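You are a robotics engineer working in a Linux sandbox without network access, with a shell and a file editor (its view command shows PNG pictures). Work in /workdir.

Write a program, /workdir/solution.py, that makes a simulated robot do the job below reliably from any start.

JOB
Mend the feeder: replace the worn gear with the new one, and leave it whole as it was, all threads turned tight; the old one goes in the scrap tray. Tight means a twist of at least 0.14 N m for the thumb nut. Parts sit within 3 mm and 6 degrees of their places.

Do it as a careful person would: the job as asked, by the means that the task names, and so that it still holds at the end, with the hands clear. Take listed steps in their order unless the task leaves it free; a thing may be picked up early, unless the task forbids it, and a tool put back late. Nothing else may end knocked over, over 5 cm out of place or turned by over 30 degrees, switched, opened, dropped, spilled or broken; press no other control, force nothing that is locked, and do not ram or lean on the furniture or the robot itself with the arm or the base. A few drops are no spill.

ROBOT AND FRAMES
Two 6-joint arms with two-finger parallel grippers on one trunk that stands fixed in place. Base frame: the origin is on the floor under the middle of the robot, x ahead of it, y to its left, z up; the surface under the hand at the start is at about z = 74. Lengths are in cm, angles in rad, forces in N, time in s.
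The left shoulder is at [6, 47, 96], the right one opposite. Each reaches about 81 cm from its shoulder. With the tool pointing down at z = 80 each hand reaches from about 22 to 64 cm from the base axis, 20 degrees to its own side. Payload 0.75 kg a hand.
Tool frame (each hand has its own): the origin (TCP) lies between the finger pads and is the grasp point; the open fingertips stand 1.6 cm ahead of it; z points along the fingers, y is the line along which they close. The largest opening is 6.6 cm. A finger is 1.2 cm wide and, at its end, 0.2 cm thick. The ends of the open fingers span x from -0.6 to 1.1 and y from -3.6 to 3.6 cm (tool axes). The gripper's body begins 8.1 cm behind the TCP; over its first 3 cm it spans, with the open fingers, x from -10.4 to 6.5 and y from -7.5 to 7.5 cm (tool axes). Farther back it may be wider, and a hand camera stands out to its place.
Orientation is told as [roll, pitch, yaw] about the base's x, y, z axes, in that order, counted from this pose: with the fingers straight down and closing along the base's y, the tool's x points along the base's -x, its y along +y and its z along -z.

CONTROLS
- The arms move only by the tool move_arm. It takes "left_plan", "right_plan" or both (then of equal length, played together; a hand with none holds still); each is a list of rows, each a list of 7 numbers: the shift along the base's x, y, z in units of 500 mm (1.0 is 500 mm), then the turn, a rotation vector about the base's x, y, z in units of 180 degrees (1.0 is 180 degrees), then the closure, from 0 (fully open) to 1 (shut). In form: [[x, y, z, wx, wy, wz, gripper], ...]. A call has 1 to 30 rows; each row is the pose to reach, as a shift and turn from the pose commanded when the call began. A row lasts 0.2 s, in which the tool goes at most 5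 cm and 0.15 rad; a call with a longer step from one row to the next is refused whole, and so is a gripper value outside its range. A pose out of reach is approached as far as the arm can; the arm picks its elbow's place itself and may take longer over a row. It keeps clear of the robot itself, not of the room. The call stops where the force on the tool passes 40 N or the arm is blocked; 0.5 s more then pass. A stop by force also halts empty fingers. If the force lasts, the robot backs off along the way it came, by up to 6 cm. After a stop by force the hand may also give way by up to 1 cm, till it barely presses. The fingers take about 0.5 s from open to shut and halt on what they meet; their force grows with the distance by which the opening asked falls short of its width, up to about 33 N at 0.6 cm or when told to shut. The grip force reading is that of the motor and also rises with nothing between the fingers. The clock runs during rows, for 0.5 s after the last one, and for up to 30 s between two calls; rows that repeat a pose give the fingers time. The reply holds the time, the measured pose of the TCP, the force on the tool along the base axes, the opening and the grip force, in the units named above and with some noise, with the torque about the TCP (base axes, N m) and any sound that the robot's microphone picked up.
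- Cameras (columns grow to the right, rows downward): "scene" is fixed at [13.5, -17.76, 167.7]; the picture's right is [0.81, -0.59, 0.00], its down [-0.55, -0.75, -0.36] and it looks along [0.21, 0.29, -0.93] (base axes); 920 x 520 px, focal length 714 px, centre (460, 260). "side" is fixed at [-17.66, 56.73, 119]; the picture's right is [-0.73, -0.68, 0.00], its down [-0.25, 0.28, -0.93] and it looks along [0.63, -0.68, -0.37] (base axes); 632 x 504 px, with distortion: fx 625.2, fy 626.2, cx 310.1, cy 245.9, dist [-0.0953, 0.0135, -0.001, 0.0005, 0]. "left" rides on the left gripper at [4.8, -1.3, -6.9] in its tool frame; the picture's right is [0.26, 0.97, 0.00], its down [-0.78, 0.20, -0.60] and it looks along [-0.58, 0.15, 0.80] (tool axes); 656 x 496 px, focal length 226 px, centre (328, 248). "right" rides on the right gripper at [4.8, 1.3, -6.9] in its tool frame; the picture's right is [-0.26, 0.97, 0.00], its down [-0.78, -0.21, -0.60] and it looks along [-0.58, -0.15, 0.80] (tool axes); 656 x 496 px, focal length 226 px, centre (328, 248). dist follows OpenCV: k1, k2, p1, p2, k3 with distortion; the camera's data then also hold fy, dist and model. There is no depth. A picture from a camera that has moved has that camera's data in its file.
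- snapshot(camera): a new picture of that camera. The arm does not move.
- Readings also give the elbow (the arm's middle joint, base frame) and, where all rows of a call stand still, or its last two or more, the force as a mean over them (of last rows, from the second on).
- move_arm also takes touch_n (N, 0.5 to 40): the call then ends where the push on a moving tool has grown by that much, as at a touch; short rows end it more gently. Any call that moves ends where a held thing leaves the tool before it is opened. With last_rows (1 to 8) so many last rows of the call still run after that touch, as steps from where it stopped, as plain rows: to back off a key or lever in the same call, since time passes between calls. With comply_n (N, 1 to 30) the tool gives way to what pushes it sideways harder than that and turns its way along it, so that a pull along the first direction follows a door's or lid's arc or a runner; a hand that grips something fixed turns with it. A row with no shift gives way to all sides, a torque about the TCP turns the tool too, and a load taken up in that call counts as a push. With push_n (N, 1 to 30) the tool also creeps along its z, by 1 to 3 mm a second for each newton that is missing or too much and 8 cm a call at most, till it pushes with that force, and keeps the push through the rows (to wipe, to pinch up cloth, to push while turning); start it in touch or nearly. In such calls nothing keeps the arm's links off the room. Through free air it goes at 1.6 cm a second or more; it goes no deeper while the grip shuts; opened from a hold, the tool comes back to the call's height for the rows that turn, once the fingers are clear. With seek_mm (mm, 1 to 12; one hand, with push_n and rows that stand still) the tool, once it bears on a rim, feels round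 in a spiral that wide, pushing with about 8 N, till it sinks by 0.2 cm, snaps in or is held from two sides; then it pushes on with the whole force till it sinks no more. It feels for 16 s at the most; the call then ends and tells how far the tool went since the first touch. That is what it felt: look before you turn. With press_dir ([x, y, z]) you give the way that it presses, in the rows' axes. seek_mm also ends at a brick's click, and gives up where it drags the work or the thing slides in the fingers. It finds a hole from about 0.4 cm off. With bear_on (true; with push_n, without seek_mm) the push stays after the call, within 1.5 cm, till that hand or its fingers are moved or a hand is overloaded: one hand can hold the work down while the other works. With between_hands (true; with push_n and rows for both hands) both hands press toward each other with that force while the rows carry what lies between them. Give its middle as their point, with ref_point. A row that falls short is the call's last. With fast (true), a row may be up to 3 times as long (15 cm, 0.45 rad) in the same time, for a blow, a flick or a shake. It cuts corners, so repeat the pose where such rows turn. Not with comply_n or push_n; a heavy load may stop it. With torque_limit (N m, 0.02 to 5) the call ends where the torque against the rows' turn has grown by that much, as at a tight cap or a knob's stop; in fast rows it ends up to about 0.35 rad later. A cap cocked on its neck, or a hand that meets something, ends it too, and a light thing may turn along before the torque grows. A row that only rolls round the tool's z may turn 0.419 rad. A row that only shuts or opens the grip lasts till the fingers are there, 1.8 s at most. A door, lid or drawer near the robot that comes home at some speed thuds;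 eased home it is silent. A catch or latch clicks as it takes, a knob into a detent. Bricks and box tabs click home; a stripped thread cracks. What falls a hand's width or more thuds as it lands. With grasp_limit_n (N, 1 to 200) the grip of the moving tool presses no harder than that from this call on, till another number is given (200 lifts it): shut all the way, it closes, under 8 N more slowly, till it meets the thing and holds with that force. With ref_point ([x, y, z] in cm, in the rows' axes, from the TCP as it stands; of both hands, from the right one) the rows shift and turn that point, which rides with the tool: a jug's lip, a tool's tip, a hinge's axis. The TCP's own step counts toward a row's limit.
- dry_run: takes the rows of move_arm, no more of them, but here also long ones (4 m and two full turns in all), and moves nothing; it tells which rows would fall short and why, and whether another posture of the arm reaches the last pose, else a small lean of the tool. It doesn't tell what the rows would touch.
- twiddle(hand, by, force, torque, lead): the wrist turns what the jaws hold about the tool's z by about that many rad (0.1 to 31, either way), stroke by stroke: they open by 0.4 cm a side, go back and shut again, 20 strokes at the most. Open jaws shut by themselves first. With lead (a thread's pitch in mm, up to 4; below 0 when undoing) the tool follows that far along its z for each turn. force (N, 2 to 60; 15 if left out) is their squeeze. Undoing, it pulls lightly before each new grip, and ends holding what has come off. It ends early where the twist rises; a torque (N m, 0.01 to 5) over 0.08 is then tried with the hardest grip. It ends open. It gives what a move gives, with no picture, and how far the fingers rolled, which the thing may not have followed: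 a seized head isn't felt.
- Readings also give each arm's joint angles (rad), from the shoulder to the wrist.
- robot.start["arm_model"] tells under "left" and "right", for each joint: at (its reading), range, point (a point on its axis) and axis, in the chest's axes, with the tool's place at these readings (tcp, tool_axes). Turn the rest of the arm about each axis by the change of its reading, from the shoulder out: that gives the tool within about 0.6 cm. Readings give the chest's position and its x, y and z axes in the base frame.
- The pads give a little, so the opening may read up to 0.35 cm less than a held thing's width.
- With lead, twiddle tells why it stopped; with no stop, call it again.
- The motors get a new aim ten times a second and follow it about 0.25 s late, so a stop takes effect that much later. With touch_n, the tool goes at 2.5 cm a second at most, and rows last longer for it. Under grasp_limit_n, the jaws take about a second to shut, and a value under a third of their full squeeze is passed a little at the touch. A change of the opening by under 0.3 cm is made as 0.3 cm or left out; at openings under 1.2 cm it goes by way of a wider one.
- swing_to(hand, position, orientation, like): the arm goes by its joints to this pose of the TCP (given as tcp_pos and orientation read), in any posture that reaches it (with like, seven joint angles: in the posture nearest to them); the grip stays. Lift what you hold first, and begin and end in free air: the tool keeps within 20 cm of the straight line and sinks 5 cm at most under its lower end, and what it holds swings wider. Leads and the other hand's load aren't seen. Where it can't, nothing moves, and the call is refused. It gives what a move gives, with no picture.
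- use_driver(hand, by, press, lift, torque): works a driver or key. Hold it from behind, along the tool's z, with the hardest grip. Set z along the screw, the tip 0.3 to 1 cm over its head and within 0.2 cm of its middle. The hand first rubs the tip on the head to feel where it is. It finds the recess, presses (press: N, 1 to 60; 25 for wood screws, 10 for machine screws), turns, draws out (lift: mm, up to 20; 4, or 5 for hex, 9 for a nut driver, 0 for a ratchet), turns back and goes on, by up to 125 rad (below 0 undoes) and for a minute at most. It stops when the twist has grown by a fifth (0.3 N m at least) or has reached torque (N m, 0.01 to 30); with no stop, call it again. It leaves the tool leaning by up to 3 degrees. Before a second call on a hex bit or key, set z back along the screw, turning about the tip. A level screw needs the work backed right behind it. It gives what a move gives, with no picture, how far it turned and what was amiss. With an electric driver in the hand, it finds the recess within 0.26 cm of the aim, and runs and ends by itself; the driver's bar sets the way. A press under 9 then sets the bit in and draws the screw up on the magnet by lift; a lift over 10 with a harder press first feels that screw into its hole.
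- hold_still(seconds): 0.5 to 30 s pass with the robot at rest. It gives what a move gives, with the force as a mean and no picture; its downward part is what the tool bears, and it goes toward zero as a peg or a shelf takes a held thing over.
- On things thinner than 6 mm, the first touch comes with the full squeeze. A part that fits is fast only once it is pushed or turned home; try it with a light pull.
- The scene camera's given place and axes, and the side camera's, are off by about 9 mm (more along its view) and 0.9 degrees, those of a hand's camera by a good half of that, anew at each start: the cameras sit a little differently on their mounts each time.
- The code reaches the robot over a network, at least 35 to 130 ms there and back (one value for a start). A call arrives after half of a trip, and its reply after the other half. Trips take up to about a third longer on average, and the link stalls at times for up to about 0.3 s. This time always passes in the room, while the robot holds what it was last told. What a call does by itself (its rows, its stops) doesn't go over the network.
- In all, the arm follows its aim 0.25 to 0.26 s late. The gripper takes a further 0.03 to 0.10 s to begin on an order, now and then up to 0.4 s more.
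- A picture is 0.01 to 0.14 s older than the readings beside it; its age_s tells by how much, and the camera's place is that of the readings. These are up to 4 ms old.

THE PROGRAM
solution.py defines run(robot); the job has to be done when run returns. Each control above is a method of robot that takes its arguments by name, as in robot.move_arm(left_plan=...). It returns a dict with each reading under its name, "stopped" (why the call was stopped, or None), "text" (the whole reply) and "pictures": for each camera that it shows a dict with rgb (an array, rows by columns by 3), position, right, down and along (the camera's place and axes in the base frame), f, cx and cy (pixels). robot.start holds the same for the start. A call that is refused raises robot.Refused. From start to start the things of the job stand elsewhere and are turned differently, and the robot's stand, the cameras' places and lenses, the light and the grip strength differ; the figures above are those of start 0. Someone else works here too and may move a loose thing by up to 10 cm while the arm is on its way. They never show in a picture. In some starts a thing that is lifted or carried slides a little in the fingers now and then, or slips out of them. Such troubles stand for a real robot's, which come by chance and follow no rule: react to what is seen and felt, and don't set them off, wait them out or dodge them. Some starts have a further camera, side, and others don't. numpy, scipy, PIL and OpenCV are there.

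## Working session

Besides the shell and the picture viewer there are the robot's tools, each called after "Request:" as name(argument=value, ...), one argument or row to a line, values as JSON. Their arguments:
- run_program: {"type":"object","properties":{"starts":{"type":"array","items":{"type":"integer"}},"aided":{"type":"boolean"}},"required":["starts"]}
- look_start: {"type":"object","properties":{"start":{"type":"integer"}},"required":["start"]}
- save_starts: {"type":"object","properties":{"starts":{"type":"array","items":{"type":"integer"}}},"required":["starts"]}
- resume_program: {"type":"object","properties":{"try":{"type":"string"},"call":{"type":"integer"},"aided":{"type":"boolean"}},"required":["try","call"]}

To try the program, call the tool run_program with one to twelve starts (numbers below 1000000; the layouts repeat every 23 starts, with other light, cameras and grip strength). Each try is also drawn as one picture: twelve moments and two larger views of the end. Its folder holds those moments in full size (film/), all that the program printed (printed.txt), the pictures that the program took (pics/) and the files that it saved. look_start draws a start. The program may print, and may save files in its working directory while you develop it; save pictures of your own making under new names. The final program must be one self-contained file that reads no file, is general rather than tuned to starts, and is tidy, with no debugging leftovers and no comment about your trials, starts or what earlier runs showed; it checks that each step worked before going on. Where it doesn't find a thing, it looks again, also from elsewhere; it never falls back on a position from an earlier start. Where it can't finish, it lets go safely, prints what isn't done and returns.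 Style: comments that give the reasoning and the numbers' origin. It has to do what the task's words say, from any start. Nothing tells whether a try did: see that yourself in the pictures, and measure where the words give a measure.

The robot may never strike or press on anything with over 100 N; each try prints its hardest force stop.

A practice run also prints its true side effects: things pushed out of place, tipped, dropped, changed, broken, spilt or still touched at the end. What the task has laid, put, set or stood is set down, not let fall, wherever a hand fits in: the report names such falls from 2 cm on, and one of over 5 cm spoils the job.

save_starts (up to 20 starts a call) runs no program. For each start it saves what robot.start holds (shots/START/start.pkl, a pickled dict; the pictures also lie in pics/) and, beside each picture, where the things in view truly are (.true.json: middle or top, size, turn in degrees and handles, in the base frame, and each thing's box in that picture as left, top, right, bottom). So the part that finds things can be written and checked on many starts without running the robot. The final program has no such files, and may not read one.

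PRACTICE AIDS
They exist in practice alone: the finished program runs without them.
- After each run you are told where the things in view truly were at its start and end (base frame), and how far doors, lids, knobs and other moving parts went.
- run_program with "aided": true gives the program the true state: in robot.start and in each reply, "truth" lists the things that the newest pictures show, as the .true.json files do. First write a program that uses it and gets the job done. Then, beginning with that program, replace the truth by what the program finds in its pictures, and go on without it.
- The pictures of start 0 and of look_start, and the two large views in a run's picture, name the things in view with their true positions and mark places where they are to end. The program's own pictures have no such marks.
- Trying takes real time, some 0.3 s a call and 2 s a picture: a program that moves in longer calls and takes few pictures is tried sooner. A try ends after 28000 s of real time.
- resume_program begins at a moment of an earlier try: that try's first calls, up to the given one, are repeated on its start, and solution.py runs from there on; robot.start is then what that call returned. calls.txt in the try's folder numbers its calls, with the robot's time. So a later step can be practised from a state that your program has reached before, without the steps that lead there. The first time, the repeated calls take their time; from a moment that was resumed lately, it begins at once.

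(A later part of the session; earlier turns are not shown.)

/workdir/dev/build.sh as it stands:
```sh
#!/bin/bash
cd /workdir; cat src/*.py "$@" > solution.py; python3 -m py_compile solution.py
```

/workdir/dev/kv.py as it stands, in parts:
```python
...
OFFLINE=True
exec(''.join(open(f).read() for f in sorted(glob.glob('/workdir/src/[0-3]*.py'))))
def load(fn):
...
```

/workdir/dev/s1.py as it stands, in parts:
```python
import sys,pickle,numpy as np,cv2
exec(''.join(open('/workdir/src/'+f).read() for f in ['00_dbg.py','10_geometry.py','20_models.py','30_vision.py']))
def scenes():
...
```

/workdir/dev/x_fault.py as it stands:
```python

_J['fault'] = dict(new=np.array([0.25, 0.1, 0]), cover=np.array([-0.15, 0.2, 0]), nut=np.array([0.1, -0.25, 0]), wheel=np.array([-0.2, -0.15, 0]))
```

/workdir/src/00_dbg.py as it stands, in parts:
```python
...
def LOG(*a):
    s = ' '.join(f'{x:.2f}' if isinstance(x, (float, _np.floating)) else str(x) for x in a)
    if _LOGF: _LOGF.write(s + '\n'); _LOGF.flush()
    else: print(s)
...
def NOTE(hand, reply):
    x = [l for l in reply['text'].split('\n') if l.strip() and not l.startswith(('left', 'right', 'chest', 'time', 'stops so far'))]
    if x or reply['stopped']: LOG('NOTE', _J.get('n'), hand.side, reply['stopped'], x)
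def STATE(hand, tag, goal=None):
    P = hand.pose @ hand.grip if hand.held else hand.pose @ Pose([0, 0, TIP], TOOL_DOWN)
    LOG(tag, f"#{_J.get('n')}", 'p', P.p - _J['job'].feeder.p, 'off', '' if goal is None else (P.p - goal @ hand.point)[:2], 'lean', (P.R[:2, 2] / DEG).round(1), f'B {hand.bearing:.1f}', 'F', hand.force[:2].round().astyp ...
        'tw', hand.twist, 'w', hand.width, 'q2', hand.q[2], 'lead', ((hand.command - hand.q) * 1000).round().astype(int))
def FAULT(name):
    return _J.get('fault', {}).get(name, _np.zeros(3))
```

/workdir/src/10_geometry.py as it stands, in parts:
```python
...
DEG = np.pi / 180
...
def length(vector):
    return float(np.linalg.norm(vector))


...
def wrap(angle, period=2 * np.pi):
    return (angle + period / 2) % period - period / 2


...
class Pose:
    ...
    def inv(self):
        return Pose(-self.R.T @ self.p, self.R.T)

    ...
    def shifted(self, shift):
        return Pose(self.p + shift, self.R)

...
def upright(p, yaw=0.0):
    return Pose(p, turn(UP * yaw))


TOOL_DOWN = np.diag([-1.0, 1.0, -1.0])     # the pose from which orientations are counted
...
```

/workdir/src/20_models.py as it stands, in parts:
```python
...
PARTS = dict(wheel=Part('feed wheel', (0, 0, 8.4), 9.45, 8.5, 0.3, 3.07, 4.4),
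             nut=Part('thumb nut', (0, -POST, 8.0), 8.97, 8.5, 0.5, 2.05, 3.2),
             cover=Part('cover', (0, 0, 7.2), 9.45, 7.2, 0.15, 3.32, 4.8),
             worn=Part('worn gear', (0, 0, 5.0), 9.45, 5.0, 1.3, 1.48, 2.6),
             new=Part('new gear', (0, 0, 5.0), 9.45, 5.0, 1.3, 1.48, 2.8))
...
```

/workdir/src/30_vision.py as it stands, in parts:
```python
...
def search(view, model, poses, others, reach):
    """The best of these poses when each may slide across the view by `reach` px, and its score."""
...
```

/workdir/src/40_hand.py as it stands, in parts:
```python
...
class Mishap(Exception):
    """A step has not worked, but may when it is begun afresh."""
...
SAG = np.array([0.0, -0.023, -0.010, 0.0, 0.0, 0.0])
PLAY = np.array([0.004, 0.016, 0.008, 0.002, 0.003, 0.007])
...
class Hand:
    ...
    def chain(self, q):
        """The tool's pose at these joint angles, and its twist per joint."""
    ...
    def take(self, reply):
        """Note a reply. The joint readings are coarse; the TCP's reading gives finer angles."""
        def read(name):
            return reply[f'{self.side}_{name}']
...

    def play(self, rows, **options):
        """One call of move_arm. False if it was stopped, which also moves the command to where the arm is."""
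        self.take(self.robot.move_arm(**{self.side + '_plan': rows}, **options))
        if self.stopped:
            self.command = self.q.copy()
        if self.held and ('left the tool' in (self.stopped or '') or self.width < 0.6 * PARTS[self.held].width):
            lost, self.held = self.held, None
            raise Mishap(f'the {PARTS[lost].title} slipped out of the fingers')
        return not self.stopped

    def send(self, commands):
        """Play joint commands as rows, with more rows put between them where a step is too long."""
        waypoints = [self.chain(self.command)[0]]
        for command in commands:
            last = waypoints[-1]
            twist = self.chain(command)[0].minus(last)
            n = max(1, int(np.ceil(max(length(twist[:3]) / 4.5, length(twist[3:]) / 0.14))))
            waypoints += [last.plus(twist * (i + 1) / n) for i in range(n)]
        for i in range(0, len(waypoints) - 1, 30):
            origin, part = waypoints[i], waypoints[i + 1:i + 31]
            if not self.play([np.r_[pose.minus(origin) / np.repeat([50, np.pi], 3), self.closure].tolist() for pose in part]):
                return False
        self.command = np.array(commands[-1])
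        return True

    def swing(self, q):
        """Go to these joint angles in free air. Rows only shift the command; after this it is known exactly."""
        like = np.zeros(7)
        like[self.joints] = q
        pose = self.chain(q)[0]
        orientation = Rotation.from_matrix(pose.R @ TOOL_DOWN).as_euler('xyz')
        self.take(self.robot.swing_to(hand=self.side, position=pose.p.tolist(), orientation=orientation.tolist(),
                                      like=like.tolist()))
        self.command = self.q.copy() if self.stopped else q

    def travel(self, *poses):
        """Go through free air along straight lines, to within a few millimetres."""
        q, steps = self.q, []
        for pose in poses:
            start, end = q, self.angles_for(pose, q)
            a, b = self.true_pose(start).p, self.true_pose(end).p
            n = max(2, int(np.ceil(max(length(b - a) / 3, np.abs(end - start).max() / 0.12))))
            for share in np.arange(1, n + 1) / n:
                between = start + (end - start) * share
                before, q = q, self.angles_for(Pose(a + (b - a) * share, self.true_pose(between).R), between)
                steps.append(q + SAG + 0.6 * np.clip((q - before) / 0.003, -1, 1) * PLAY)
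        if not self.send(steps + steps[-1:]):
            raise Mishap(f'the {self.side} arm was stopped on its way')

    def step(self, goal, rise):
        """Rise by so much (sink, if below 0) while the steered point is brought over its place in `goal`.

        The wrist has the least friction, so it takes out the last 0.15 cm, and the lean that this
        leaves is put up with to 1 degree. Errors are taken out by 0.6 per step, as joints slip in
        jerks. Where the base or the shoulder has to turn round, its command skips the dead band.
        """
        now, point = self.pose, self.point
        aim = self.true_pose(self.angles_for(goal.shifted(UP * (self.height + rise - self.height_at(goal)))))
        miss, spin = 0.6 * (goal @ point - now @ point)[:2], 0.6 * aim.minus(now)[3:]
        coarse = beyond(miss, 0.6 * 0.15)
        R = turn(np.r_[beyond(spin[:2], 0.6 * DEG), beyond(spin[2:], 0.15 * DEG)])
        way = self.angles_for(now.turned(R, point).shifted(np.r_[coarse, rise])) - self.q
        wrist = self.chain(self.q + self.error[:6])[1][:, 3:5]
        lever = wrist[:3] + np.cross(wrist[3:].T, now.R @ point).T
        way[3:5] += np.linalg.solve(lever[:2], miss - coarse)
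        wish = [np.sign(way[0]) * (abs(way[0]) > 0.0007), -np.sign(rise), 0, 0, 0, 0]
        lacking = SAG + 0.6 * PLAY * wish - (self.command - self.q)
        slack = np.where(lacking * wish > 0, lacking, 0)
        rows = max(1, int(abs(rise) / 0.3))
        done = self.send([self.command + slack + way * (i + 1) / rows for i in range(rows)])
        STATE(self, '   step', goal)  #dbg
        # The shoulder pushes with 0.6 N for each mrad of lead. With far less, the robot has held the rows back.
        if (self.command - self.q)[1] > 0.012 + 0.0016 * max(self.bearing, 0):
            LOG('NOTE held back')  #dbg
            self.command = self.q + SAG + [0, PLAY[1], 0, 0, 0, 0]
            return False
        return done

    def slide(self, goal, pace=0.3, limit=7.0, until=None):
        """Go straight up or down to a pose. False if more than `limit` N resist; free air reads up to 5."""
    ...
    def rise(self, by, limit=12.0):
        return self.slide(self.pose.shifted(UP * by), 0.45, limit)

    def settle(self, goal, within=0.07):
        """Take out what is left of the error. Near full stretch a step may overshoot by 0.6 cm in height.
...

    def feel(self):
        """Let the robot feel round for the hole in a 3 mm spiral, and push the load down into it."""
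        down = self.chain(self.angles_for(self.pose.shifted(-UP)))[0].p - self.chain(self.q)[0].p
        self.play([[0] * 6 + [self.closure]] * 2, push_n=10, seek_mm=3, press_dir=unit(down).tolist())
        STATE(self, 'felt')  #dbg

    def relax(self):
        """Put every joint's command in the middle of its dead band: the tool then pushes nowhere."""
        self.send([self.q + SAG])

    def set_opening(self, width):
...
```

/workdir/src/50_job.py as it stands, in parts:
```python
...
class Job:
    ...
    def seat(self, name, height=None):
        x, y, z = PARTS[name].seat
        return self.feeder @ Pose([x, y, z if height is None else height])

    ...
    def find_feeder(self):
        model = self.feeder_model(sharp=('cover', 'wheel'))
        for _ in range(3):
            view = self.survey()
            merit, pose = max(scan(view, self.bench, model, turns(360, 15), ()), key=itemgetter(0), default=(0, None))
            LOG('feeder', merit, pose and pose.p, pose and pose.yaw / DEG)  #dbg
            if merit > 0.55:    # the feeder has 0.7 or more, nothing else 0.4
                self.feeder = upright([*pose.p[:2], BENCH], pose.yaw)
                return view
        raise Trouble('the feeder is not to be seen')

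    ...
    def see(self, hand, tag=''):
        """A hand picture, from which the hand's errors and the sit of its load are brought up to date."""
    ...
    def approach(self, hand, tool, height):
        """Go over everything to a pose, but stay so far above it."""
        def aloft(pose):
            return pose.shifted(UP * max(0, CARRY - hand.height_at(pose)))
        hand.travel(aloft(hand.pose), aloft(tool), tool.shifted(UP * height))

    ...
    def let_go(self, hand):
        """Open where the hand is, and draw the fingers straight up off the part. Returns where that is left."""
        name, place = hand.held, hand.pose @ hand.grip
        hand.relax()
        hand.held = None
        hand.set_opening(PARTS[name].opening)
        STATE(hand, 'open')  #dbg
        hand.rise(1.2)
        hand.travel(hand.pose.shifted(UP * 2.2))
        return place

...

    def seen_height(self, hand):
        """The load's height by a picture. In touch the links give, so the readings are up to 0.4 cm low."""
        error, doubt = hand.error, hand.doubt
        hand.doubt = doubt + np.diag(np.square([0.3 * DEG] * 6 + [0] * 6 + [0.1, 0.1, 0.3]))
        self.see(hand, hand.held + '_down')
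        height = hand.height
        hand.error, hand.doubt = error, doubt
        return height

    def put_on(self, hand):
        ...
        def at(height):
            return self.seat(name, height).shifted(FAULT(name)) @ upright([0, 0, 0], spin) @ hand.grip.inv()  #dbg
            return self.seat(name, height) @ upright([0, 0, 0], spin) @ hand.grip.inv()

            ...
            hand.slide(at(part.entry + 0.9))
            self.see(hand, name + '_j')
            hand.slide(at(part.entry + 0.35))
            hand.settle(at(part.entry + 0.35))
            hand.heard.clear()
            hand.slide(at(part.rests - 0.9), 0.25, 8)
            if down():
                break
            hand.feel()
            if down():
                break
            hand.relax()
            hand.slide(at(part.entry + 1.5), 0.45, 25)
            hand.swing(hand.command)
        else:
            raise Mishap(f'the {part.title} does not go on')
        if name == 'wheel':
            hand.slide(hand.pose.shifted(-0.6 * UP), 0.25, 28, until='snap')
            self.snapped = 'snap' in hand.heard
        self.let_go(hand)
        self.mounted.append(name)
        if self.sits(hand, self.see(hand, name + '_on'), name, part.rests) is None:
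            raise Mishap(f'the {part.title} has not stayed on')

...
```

```bash
cd /workdir && grep -B14 -A16 "held back" runs/022_start1013/log.txt | grep -v "^fixed\|^PIC\|^held" | cut -c1-190
```

```text
put_on wheel felt 8.50 seen 8.57
   step #604 p [0.01 0.08 8.56] off [ 0.01 -0.  ] lean [0.3 1.2] B 4.9 F [ 7 -6] tw -0.00 w 3.07 q2 0.67 lead [ 0  2  4  1 -4  0]
   step #605 p [0.02 0.07 8.55] off [ 0.02 -0.01] lean [0.3 1.3] B 5.3 F [10 -8] tw 0.02 w 3.07 q2 0.67 lead [ 0  5  6  0 -7  0]
   step #606 p [0.02 0.07 8.55] off [ 0.02 -0.01] lean [0.2 1.3] B 6.7 F [ 8 -6] tw -0.04 w 3.07 q2 0.68 lead [  0   9   7   2 -10  -1]
   step #607 p [0.02 0.07 8.54] off [ 0.02 -0.02] lean [0.2 1.4] B 9.7 F [ 7 -5] tw -0.06 w 3.07 q2 0.68 lead [  0  13   7   0 -12   0]
   step #608 p [0.03 0.07 8.54] off [ 0.03 -0.01] lean [-0.   1.6] B 10.6 F [ 5 -4] tw -0.01 w 3.07 q2 0.69 lead [ 0 21  0  1 -8 -1]
   step #609 p [0.02 0.06 8.54] off [ 0.02 -0.02] lean [-0.2  1.7] B 10.7 F [-11  10] tw -0.05 w 3.07 q2 0.70 lead [ 0 28 -5  1 -6 -1]
   step #610 p [0.02 0.07 8.54] off [ 0.02 -0.01] lean [-0.2  1.7] B 12.4 F [-3  2] tw 0.01 w 3.07 q2 0.70 lead [  0  30  -1   1 -11  -1]
   step #611 p [0.03 0.07 8.54] off [ 0.03 -0.01] lean [-0.2  1.7] B 14.9 F [-2  0] tw 0.01 w 3.07 q2 0.70 lead [  0  32   3   1 -17  -1]
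   step #612 p [0.04 0.07 8.52] off [ 0.04 -0.01] lean [-0.3  1.8] B 17.2 F [ 1 -1] tw -0.03 w 3.07 q2 0.71 lead [  0  38   0   2 -15  -2]
   step #613 p [0.04 0.06 8.53] off [ 0.04 -0.02] lean [-0.3  1.9] B 19.0 F [ 1 -1] tw -0.01 w 3.07 q2 0.71 lead [  0  42   0   2 -17  -1]
NOTE 614 left None ['heard: snap']
   step #614 p [0.03 0.07 8.44] off [ 0.03 -0.01] lean [-0.6  2.1] B 19.1 F [0 0] tw 0.02 w 3.07 q2 0.73 lead [  0  53 -15   2  -5  -1]
NOTE held back
open #616 p [ 0.   -0.12  7.5 ] off  lean [-0.5  1.9] B 4.0 F [-5  4] tw -0.03 w 4.38 q2 0.73 lead [  0 -41  -8   0   7   0]
   step #617 p [-0.08 -0.04  7.46] off [-0.08  0.07] lean [-0.3  1.7] B 0.5 F [-1  2] tw -0.03 w 4.38 q2 0.73 lead [  0 -45 -16   0  15   0]
   step #618 p [-0.16  0.01  7.76] off [-0.16  0.13] lean [0.  1.5] B 0.8 F [-7  6] tw -0.01 w 4.38 q2 0.72 lead [  0 -49 -12   0   6   1]
   step #619 p [-0.09 -0.12  7.9 ] off [-0.1  0. ] lean [-0.2  1.7] B -0.2 F [ 4 -4] tw -0.02 w 4.38 q2 0.72 lead [ -1 -51 -19  -1  15   0]
   step #620 p [-0.23 -0.01  7.91] off [-0.23  0.11] lean [0.2 1.5] B -2.4 F [-5  5] tw 0.03 w 4.38 q2 0.71 lead [  0 -55 -26  -3  16   1]
   step #621 p [ 0.01 -0.19  8.67] off [ 0.01 -0.07] lean [-0.3  1.8] B -1.7 F [ 8 -5] tw 0.05 w 4.38 q2 0.69 lead [ -1 -55 -16  -3  12   1]
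sits wheel 0.74 57 [ 0.02  0.01 -0.07]
      TRUE wheel [0.  0.  8.4] est-true [0.02 0.01 0.03] yaw -90.00 tilt 0 est tilt 0.48
DONE #626
```

```bash
cd /workdir && cat > dev/ed.py <<'E'
def sub(path, old, new, count=1):
    path = '/workdir/src/' + dict(D='00_dbg.py', G='10_geometry.py', M='20_models.py', V='30_vision.py', B='35_bench.py', H='40_hand.py', J='50_job.py').get(path, path)
    s = open(path).read()
    assert s.count(old) >= 1, (path, old)
    assert count != 1 or s.count(old) == 1, ('many', path, old)
    open(path, 'w').write(s.replace(old, new))
def between(path, a, b, new):
    path = '/workdir/src/' + dict(D='00_dbg.py', G='10_geometry.py', M='20_models.py', V='30_vision.py', B='35_bench.py', H='40_hand.py', J='50_job.py').get(path, path)
    s = open(path).read()
    assert s.count(a) == 1, a
    i = s.index(a); j = s.index(b, i + 1) if b else len(s)
    open(path, 'w').write(s[:i] + new + s[j:])
E
cd dev && python3 - <<'E'
from ed import *
between('H', '    def play(self, rows', '    def send(self', '''    def ended(self, reply):
        """Note how a move has ended. False if it was stopped, which also moves the command to where the arm is."""
        self.take(reply)
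        if self.stopped:
            self.command = self.q.copy()
        if self.held and ('left the tool' in (self.stopped or '') or self.width < 0.6 * PARTS[self.held].width):
            lost, self.held = self.held, None
            raise Mishap(f'the {PARTS[lost].title} slipped out of the fingers')
        return not self.stopped

    def play(self, rows, **options):
        return self.ended(self.robot.move_arm(**{self.side + '_plan': rows}, **options))

''')
between('H', '    def swing(self, q):', '    def travel(self', '''    def swing(self, q):
        """Go to these joint angles. Rows only shift the command; after this it is known exactly."""
        like = np.zeros(7)
        like[self.joints] = q
        pose = self.chain(q)[0]
        angles = Rotation.from_matrix(pose.R @ TOOL_DOWN).as_euler('xyz')
        reply = self.robot.swing_to(hand=self.side, position=pose.p.tolist(), orientation=angles.tolist(), like=like.tolist())
        self.command = q
        self.ended(reply)

''')
sub('H', '''        if (self.command - self.q)[1] > 0.012 + 0.0016 * max(self.bearing, 0):
            LOG('NOTE held back')  #dbg
            self.command = self.q + SAG + [0, PLAY[1], 0, 0, 0, 0]
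''', '''        if (self.command - self.q)[1] > 0.02 + 0.002 * max(self.bearing, 0):
            LOG('NOTE held back')  #dbg
            self.relax()
''')
sub('H', '''        self.send([self.q + SAG])
''', '''        t0 = self.reply['time_s']; STATE(self, '   prerelax')  #dbg
        self.swing(self.q + SAG)
        STATE(self, f"   relaxed {self.reply['time_s'] - t0:.1f}")  #dbg
''')
sub('H', '''    def feel(self):
        """Let the robot feel round for the hole in a 3 mm spiral, and push the load down into it."""''', '''    def feel(self, wide):
        """Let the robot feel round for the hole in a spiral so many mm wide, and push the load down into it."""''')
sub('H', 'seek_mm=3', 'seek_mm=wide')
sub('H', '''        STATE(self, 'felt')  #dbg
''', '''        STATE(self, 'felt')  #dbg
        self.relax()
''')
sub('J', '''        for _ in range(3):
            hand.slide(at(part.entry + 0.9))''', '''        for wide in (4, 6, 6):
            hand.slide(at(part.entry + 0.9))''')
sub('J', 'hand.feel()', 'hand.feel(wide)')
sub('J', '''            hand.relax()
            hand.slide(at(part.entry + 1.5), 0.45, 25)
            hand.swing(hand.command)
''', '''            hand.slide(at(part.entry + 1.5), 0.45, 25)
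''')
E
cd ..; dev/build.sh dev/x_fault.py
```

```text
(no output)
```

Request:
run_program(
  starts=[1014,1013],
  aided=true,
)

```text
start 1014: the program ran to its end; ended at 610 s after 509 calls; force stops 0; side effects: none; picture: runs/023_start1014/film.png
truly, at the start (base frame, cm): new gear middle [33.4, 24.8, 75.4], turned -58.0 degrees; feeder cover middle [41.0, 15.0, 81.6], turned -90.0 degrees; thumb nut middle [41.0, 11.7, 82.7], turned -90.0 degrees; feed wheel middle [41.0, 15.0, 83.2], turned -90.0 degrees; worn gear middle [41.0, 15.0, 80.0], turned -90.0 degrees; scrap tray top [34.8, 4.7, 74.4], turned -79.0 degrees; scrap tray middle [34.8, 4.7, 75.1], turned -79.0 degrees; blue fuse middle [37.5, 45.2, 75.8], turned -90.0 degrees; spares dish middle [33.4, 24.8, 74.6], turned -58.0 degrees; terminal block middle [43.0, 45.2, 75.8], turned -90.0 degrees; red fuse middle [37.5, 50.8, 75.8], turned -90.0 degrees; terminal block middle [43.0, 50.8, 75.8], turned -90.0 degrees; module stand middle [43.0, 48.0, 74.7], turned -90.0 degrees; memory card middle [48.5, 48.0, 76.2], turned -90.0 degrees
truly, at the end (base frame, cm): new gear middle [41.0, 15.0, 80.0], turned -59.0 degrees; feeder cover middle [41.0, 15.0, 81.6], turned -90.0 degrees; thumb nut middle [55.0, 1.2, 75.1], turned -166.0 degrees; feed wheel middle [42.4, 28.5, 74.8], turned -90.0 degrees; worn gear middle [34.7, 4.7, 75.4], turned -90.0 degrees; scrap tray top [34.8, 4.6, 74.4], turned -79.0 degrees; spares dish middle [33.4, 24.8, 74.6], turned -58.0 degrees; blue fuse middle [37.5, 45.2, 75.8], turned -90.0 degrees; terminal block middle [43.0, 45.2, 75.8], turned -90.0 degrees; scrap tray middle [34.8, 4.6, 75.1], turned -79.0 degrees; module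 stand middle [43.0, 48.0, 74.7], turned -90.0 degrees; red fuse middle [37.5, 50.8, 75.8], turned -90.0 degrees; memory card middle [48.5, 48.0, 76.2], turned -90.0 degrees; terminal block middle [43.0, 50.8, 75.8], turned -90.0 degrees; feeder leaflet middle [65.9, 22.3, 87.3], turned -90.0 degrees
Trying again: the thumb nut is not where it was.
Trying again: the thumb nut has not stayed on.
Trying again: the thumb nut is not where it was.
Trying again: the thumb nut is not where it was.
Trying again: the thumb nut is not where it was.
Not finished: the thumb nut is not to be seen.

start 1013: the program ran to its end; ended at 671 s after 629 calls; force stops 0; side effects: none; picture: runs/023_start1013/film.png
truly, at the start (base frame, cm): new gear middle [54.4, 24.4, 75.4], turned -99.0 degrees; feeder cover middle [51.0, 10.0, 81.6], turned -90.0 degrees; thumb nut middle [51.0, 6.7, 82.7], turned -90.0 degrees; feed wheel middle [51.0, 10.0, 83.2], turned -90.0 degrees; worn gear middle [51.0, 10.0, 80.0], turned -90.0 degrees; scrap tray top [39.7, 18.2, 74.4], turned 70.0 degrees; scrap tray middle [39.7, 18.2, 75.1], turned 70.0 degrees; blue fuse middle [47.5, 40.2, 75.8], turned -90.0 degrees; spares dish middle [54.4, 24.4, 74.6], turned -99.0 degrees; terminal block middle [53.0, 40.2, 75.8], turned -90.0 degrees; red fuse middle [47.5, 45.8, 75.8], turned -90.0 degrees; module stand middle [53.0, 43.0, 74.7], turned -90.0 degrees; terminal block middle [53.0, 45.8, 75.8], turned -90.0 degrees; memory card middle [58.5, 43.0, 76.2], turned -90.0 degrees
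truly, at the end (base frame, cm): new gear middle [51.0, 10.0, 80.0], turned -100.0 degrees; feeder cover middle [51.0, 10.0, 81.6], turned -90.0 degrees; thumb nut middle [51.0, 6.7, 82.7], turned -172.0 degrees; feed wheel middle [51.0, 10.0, 83.2], turned -90.0 degrees; worn gear middle [39.8, 18.2, 75.4], turned -90.0 degrees; scrap tray top [39.7, 18.2, 74.4], turned 70.0 degrees; red fuse middle [47.5, 45.8, 75.8], turned -90.0 degrees; blue fuse middle [47.5, 40.2, 75.8], turned -90.0 degrees; fan bridge middle [37.0, 64.0, 74.7], turned -87.0 degrees; terminal block middle [53.0, 45.8, 75.8], turned -90.0 degrees; terminal block middle [53.0, 40.2, 75.8], turned -90.0 degrees; module stand middle [53.0, 43.0, 74.7], turned -90.0 degrees; memory card middle [58.5, 43.0, 76.2], turned -90.0 degrees; scrap tray middle [39.7, 18.2, 75.1], turned 70.0 degrees; printer controller middle [53.5, 64.0, 76.5], turned -90.0 degrees; spares dish middle [54.4, 24.4, 74.6], turned -99.0 degrees
```

```bash
cd /workdir && grep -h -A1 "prerelax" runs/023_start1014/log.txt | cut -c1-170 | head -40; awk '/MOVE put on nut/{f=1} f' runs/023_start1014/log.txt | grep -v "^fixed\|^held" | cut -c1-190 | grep -v "^   step" | head -60
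```

```text
   prerelax #42 p [ 1.59 13.74  0.02] off  lean [-0.6  0.5] B 9.8 F [-1  0] tw -0.06 w 3.08 q2 1.87 lead [-5  2 -3  3 -7  0]
   relaxed 0.9 #43 p [ 1.6  13.72  0.02] off  lean [-0.6  0.5] B -0.8 F [1 0] tw 0.01 w 3.08 q2 1.87 lead [  0 -23 -10  -1   0   1]
--
   prerelax #70 p [-0.09 -3.21  8.53] off  lean [0.1 0.2] B -16.7 F [ 3 -1] tw 0.02 w 2.05 q2 1.37 lead [  3 -47 -14   2  17   0]
   relaxed 0.9 #71 p [-0.05 -3.21  8.52] off  lean [0.1 0.3] B -1.9 F [ 4 -2] tw -0.02 w 2.05 q2 1.38 lead [  1 -23 -11  -1   2   1]
--
   prerelax #81 p [-0.06 -3.25  8.62] off  lean [0.2 0.3] B -16.0 F [ 2 -1] tw -0.11 w 2.09 q2 1.37 lead [  1 -46 -16   2  15   7]
   relaxed 0.8 #82 p [-0.04 -3.25  8.62] off  lean [0.2 0.4] B -2.4 F [ 3 -3] tw 0.02 w 2.09 q2 1.37 lead [  0 -23  -9   0   0   0]
--
   prerelax #90 p [-0.07 -3.23  8.75] off  lean [0.2 0.3] B -17.6 F [ 2 -1] tw -0.09 w 2.07 q2 1.37 lead [ -1 -46 -17   1  18   3]
   relaxed 0.9 #91 p [-0.04 -3.23  8.74] off  lean [0.1 0.3] B -1.4 F [ 2 -3] tw -0.04 w 2.07 q2 1.37 lead [  0 -23 -11   2   2  -1]
--
   prerelax #99 p [-0.03 -3.26  8.82] off  lean [0.1 0.4] B -15.9 F [ 3 -2] tw -0.13 w 2.02 q2 1.37 lead [  1 -45 -19  -1  23   5]
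   relaxed 0.8 #100 p [-0.01 -3.27  8.81] off  lean [0.1 0.4] B -0.3 F [ 3 -1] tw 0.00 w 2.02 q2 1.37 lead [  0 -24  -9   0   0   0]
--
   prerelax #110 p [-0.05 -3.19  8.73] off  lean [0.1 0.3] B -11.5 F [ 2 -2] tw -0.14 w 2.05 q2 1.37 lead [  0 -40 -10   3  12   8]
   relaxed 0.9 #111 p [-0.03 -3.21  8.73] off  lean [0.1 0.4] B -2.8 F [ 2 -2] tw 0.03 w 2.05 q2 1.37 lead [  1 -23 -10  -1   2  -1]
--
   prerelax #120 p [ 0.02 -3.32  8.88] off  lean [0.  0.6] B -11.7 F [ 1 -1] tw -0.12 w 2.07 q2 1.37 lead [  0 -40 -11   3  11   2]
   relaxed 0.9 #121 p [ 0.03 -3.33  8.88] off  lean [-0.   0.7] B -1.8 F [ 3 -2] tw -0.00 w 2.07 q2 1.37 lead [  0 -22 -11  -1   2  -1]
--
   prerelax #142 p [-12.51  -0.3    0.04] off  lean [0.1 0.8] B 8.4 F [0 1] tw 0.01 w 2.09 q2 1.91 lead [ 2 -4 -2 -3 -7  3]
   relaxed 0.9 #143 p [-12.54  -0.19   0.08] off  lean [0.1 0.5] B -1.9 F [-1  2] tw -0.03 w 2.09 q2 1.91 lead [  0 -22 -10   3  -5  -2]
--
   prerelax #181 p [-11.67  20.75   0.3 ] off  lean [0.4 0.6] B 19.5 F [-6  2] tw 0.15 w 3.32 q2 2.44 lead [  2   0   0  -5 -20   5]
   relaxed 0.8 #182 p [-11.63  20.7    0.33] off  lean [0.3 0.8] B -4.8 F [1 0] tw -0.00 w 3.32 q2 2.44 lead [  0 -21 -11  -3   3   1]
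--
   prerelax #228 p [ -6.44 -10.26   0.39] off  lean [ 0.1 -0. ] B 7.8 F [-2  3] tw 0.04 w 1.47 q2 1.28 lead [  3  -2  -2   0 -19  -4]
   relaxed 0.9 #229 p [ -6.44 -10.23   0.39] off  lean [ 0.1 -0.1] B -0.8 F [-2  4] tw -0.02 w 1.47 q2 1.28 lead [  0 -23 -10   1  -1   1]
--
   prerelax #283 p [ 0.08 -0.    8.2 ] off  lean [-1.8  2.1] B 9.2 F [0 0] tw 0.05 w 1.47 q2 1.56 lead [0 0 0 0 0 0]
   relaxed 0.8 #284 p [0.07 0.01 8.22] off  lean [-1.8  2. ] B -2.7 F [0 0] tw -0.01 w 1.47 q2 1.55 lead [ -1 -23  -9   2  -2  -1]
--
   prerelax #321 p [ 0.09 -0.05  5.02] off  lean [-0.1  0.8] B 10.8 F [-7  0] tw 0.05 w 1.47 q2 1.52 lead [-28  -5 -10 -11 -26  -5]
   relaxed 1.5 #322 p [0.08 0.03 5.03] off  lean [0.  0.8] B 0.6 F [ 3 -1] tw -0.06 w 1.47 q2 1.52 lead [  2 -22 -12  -2  -1   2]
--
   prerelax #375 p [-0.02  0.12  7.25] off  lean [0.4 0.2] B 13.5 F [ 4 -1] tw -0.23 w 3.32 q2 1.49 lead [ 6  8  8 17 -4  2]
   relaxed 1.5 #376 p [-0.04  0.18  7.24] off  lean [0.4 0.3] B -1.8 F [ 1 -2] tw -0.02 w 3.32 q2 1.50 lead [  1 -22 -13  -2   1   1]
--
   prerelax #437 p [ 1.25 -4.21  7.85] off  lean [-1.4  0.3] B 9.9 F [-2  0] tw 0.01 w 2.07 q2 1.31 lead [0 0 0 0 0 0]
MOVE put on nut #382
stance nut yaw -90.78 lean 0.00 room 2.79 cost 0.13
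PIC k035_nut_a
spot nut 0.27 0.00 3 [-14.83  -2.97  -0.  ] moved [-2.34 -2.56  0.  ]
      TRUE nut [-13.4    4.4    0.01] est-true [-1.43 -7.37 -0.01] yaw 175.00 tilt 0 est tilt 0.01
MISHAP the thumb nut is not where it was #386
MOVE find nut #391
PIC k036_scene
sight nut ['0.80 [-13.39   4.61]', '0.80 [-13.39   4.61]', '0.52 [-2.95  8.84]', '0.36 [-6.27 14.39]', '0.33 [-10.3    5.78]']
      TRUE nut [-13.4    4.4    0.01] est-true [ 0.01  0.21 -0.01] yaw 175.00 tilt 0 est tilt 0.01
MOVE put on nut #394
stance nut yaw -90.78 lean 0.00 room 3.76 cost 0.13
PIC k037_nut_a
spot nut 0.69 0.80 36 [-13.45   4.57   0.04] moved [-0.06 -0.04  0.04]
      TRUE nut [-13.4    4.4    0.01] est-true [-0.05  0.17  0.03] yaw 175.00 tilt 0 est tilt 0.05
PIC k038_nut_b
spot nut 0.68 0.85 45 [-13.47   4.58   0.07] moved [-0.02  0.01  0.03]
      TRUE nut [-13.4    4.4    0.01] est-true [-0.07  0.18  0.06] yaw 175.00 tilt 0 est tilt 0.07
shut #411 p [-13.46   4.27   0.51] off [ 0.01 -0.05] lean [-0.1  0.5] B 2.3 F [0 1] tw -0.04 w 2.07 q2 2.09 lead [ 2 -7 -3  0  0 -4]
      TRUE nut [-0.1  -3.4  11.01] est-true [-0.02 -0.09 -0.06] yaw 175.00 tilt 0 est tilt 1.38
PIC k039_nut_i
      TRUE nut [ 0.   -3.5   9.81] est-true [ 0.04 -0.03 -0.04] yaw 175.00 tilt 0 est tilt 1.24
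PIC k040_nut_j
      TRUE nut [ 0.2  -3.7   8.91] est-true [ 0.06 -0.05 -0.01] yaw 175.00 tilt 2 est tilt 1.00
PIC k041_nut_down
put_on nut felt 8.85 seen 8.90
NOTE 437 left stopped in row 2 (left hand): it sank and bears again, or is held from two sides; the commanded pose is now the measured one ['the left tool went since the first touch: [0.99, 
felt #437 p [ 1.25 -4.21  7.85] off  lean [-1.4  0.3] B 9.9 F [-2  0] tw 0.01 w 2.07 q2 1.31 lead [0 0 0 0 0 0]
   prerelax #437 p [ 1.25 -4.21  7.85] off  lean [-1.4  0.3] B 9.9 F [-2  0] tw 0.01 w 2.07 q2 1.31 lead [0 0 0 0 0 0]
   relaxed 0.9 #438 p [ 1.27 -4.22  7.87] off  lean [-1.4  0.3] B -1.6 F [ 4 -4] tw 0.04 w 2.07 q2 1.31 lead [  0 -23  -9   1   0   0]
      TRUE nut [ 1.3  -4.2   8.01] est-true [-0.07 -0.08 -0.2 ] yaw 174.00 tilt 2 est tilt 1.77
PIC k042_nut_down
put_on nut felt 7.87 seen 7.81
   prerelax #439 p [ 1.3  -4.31  7.88] off  lean [-1.2 -1.3] B -1.6 F [ 4 -4] tw 0.04 w 2.07 q2 1.30 lead [ -2 -24  -6   2  -1  -2]
   relaxed 1.6 #440 p [ 1.28 -4.25  7.88] off  lean [-1.1 -1.2] B -1.3 F [ 1 -1] tw -0.01 w 2.07 q2 1.31 lead [  1 -22 -13  -2   0   1]
open #441 p [ 1.26 -4.72  8.36] off  lean [-1.   2.9] B -1.2 F [ 2 -2] tw 0.04 w 3.17 q2 1.31 lead [  1 -21 -13  -2   3   1]
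PIC k043_nut_on
sits nut 0.18 9 [-0.01  0.   -0.43]
      TRUE nut [ 14.   -13.8    0.41] est-true [-14.06  10.51   7.66] yaw -166.00 tilt 90 est tilt 0.09
MISHAP the thumb nut has not stayed on #446
PIC k044_nut_lost
sits nut 0.15 7 [-0.   -0.02  0.41]
      TRUE nut [ 14.   -13.8    0.41] est-true [-14.05  10.48   8.  ] yaw -166.00 tilt 90 est tilt 0.32
MOVE find nut #454
PIC k045_scene
sight nut ['0.49 [-2.97  8.89]', '0.47 [-2.99  8.91]', '0.43 [ 13.75 -14.15]', '0.34 [-6.29 14.29]', '0.33 [-10.44   5.11]']
      TRUE nut [ 14.   -13.8    0.41] est-true [-16.97  22.69  -0.41] yaw -166.00 tilt 90 est tilt 0.00
MOVE put on nut #457
stance nut yaw -75.78 lean 0.00 room 0.89 cost 4.06
PIC k046_nut_a
spot nut 0.53 0.38 17 [-2.97  9.01  0.  ] moved [-0.    0.13  0.  ]
      TRUE nut [ 14.   -13.8    0.41] est-true [-16.97  22.81  -0.41] yaw -166.00 tilt 90 est tilt 0.01
MISHAP the thumb nut is not where it was #461
MOVE find nut #466
PIC k047_scene
sight nut ['0.39 [-10.42   5.29]', '0.39 [-6.33 14.4 ]', '0.34 [-11.89  10.98]', '0.28 [ 13.83 -14.09]', '0.25 [14.95 -2.45]']
PIC k048_nut_seek
sight nut ['0.38 [-8.52  5.51]', '0.38 [-6.36 14.41]', '0.38 [-6.37 14.41]', '0.37 [-8.51  5.52]', '0.34 [-11.88  11.06]']
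PIC k049_nut_seek
sight nut ['0.47 [-8.53  5.64]', '0.47 [-8.53  5.64]', '0.41 [ 13.82 -14.41]', '0.39 [ 13.88 -14.44]', '0.39 [ 13.89 -14.36]']
```

```bash
cd /workdir/dev && python3 - <<'E'
from ed import *
between('J', '    def seen_height(self, hand):', "        if name == 'wheel':\n            hand.slide(hand.pose.shifted(-0.6", '''    def off_pin(self, hand):
        """How far the load is seen beside and over the place where it should rest.

        In touch the links give, so the readings are up to 0.4 cm low; such a picture isn't kept in mind.
        """
        name, error, doubt = hand.held, hand.error, hand.doubt
        hand.doubt = doubt + np.diag(np.square([0.3 * DEG] * 6 + [0] * 6 + [0.1, 0.1, 0.3]))
        self.see(hand, hand.held + '_down')
        miss = hand.pose @ hand.point - self.seat(name, PARTS[name].rests).p
        hand.error, hand.doubt = error, doubt
        LOG('put_on', name, 'aside', length(miss[:2]), 'over', miss[2])  #dbg
        return length(miss[:2]), miss[2]

    def put_on(self, hand):
        """Thread the load onto its pin. Where it stays on the pin's tip, the hole is felt for; then it is aimed anew."""
        name, part = hand.held, PARTS[hand.held]

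        def at(height):
            return self.seat(name, height).shifted(FAULT(name)) @ upright([0, 0, 0], spin) @ hand.grip.inv()  #dbg
            return self.seat(name, height) @ upright([0, 0, 0], spin) @ hand.grip.inv()

        spin = np.pi * (abs(wrap((self.feeder @ hand.grip.inv()).yaw - self.across)) > np.pi / 2)
        self.approach(hand, at(part.entry), 2.0)
        self.see(hand, name + '_i')
        for wide in (3, 4, 6):
            hand.slide(at(part.entry + 0.9))
            self.see(hand, name + '_j')
            hand.slide(at(part.entry + 0.35))
            hand.settle(at(part.entry + 0.35))
            hand.heard.clear()
            hand.slide(at(part.rests - 0.9), 0.25, 8)
            aside, over = self.off_pin(hand)
            if aside < 0.45 and over > 0.2:
                hand.feel(wide)
                aside, over = self.off_pin(hand)
            if aside < 0.45 and over <= 0.2:    # beside its pin, a part is 0.8 cm off at the least
                break
            hand.relax()
            hand.rise(part.entry + 1.2 - hand.height, 25)
        else:
            raise Mishap(f'the {part.title} does not go on')
''')
sub('H', '''        t0 = self.reply['time_s']; STATE(self, '   prerelax')  #dbg
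''', '')
sub('H', '''        STATE(self, f"   relaxed {self.reply['time_s'] - t0:.1f}")  #dbg
''', '')
E
cd ..; dev/build.sh; cat > dev/brief.py <<'E'
"""brief.py NNN: verdict per start from the logs' last truth"""
import sys, glob, pickle, re, numpy as np
for r in sorted(glob.glob(f'/workdir/runs/{sys.argv[1]}_start*'), key=lambda s: int(s.split('start')[1])):
    log = open(r + '/log.txt').read()
    end = re.findall(r'^(?:DONE|FAILED).*', log, re.M)
    puts = ' '.join(f'{n}:{a}/{o}' for n, a, o in re.findall(r'^put_on (\w+) aside (\S+) over (\S+)', log, re.M))
    print('==', r.split('/')[-1], int(r.split('start')[1]) % 23, end, puts, re.findall(r'^PROBE (\S+)', log, re.M))
    for l in re.findall(r'^(?:MISHAP|NOTE).*', log, re.M):
        if not re.search(r"None \['heard: (pop|snap)'\]|since the first touch", l): print('     ', l[:170])
E
```

```text
(no output)
```

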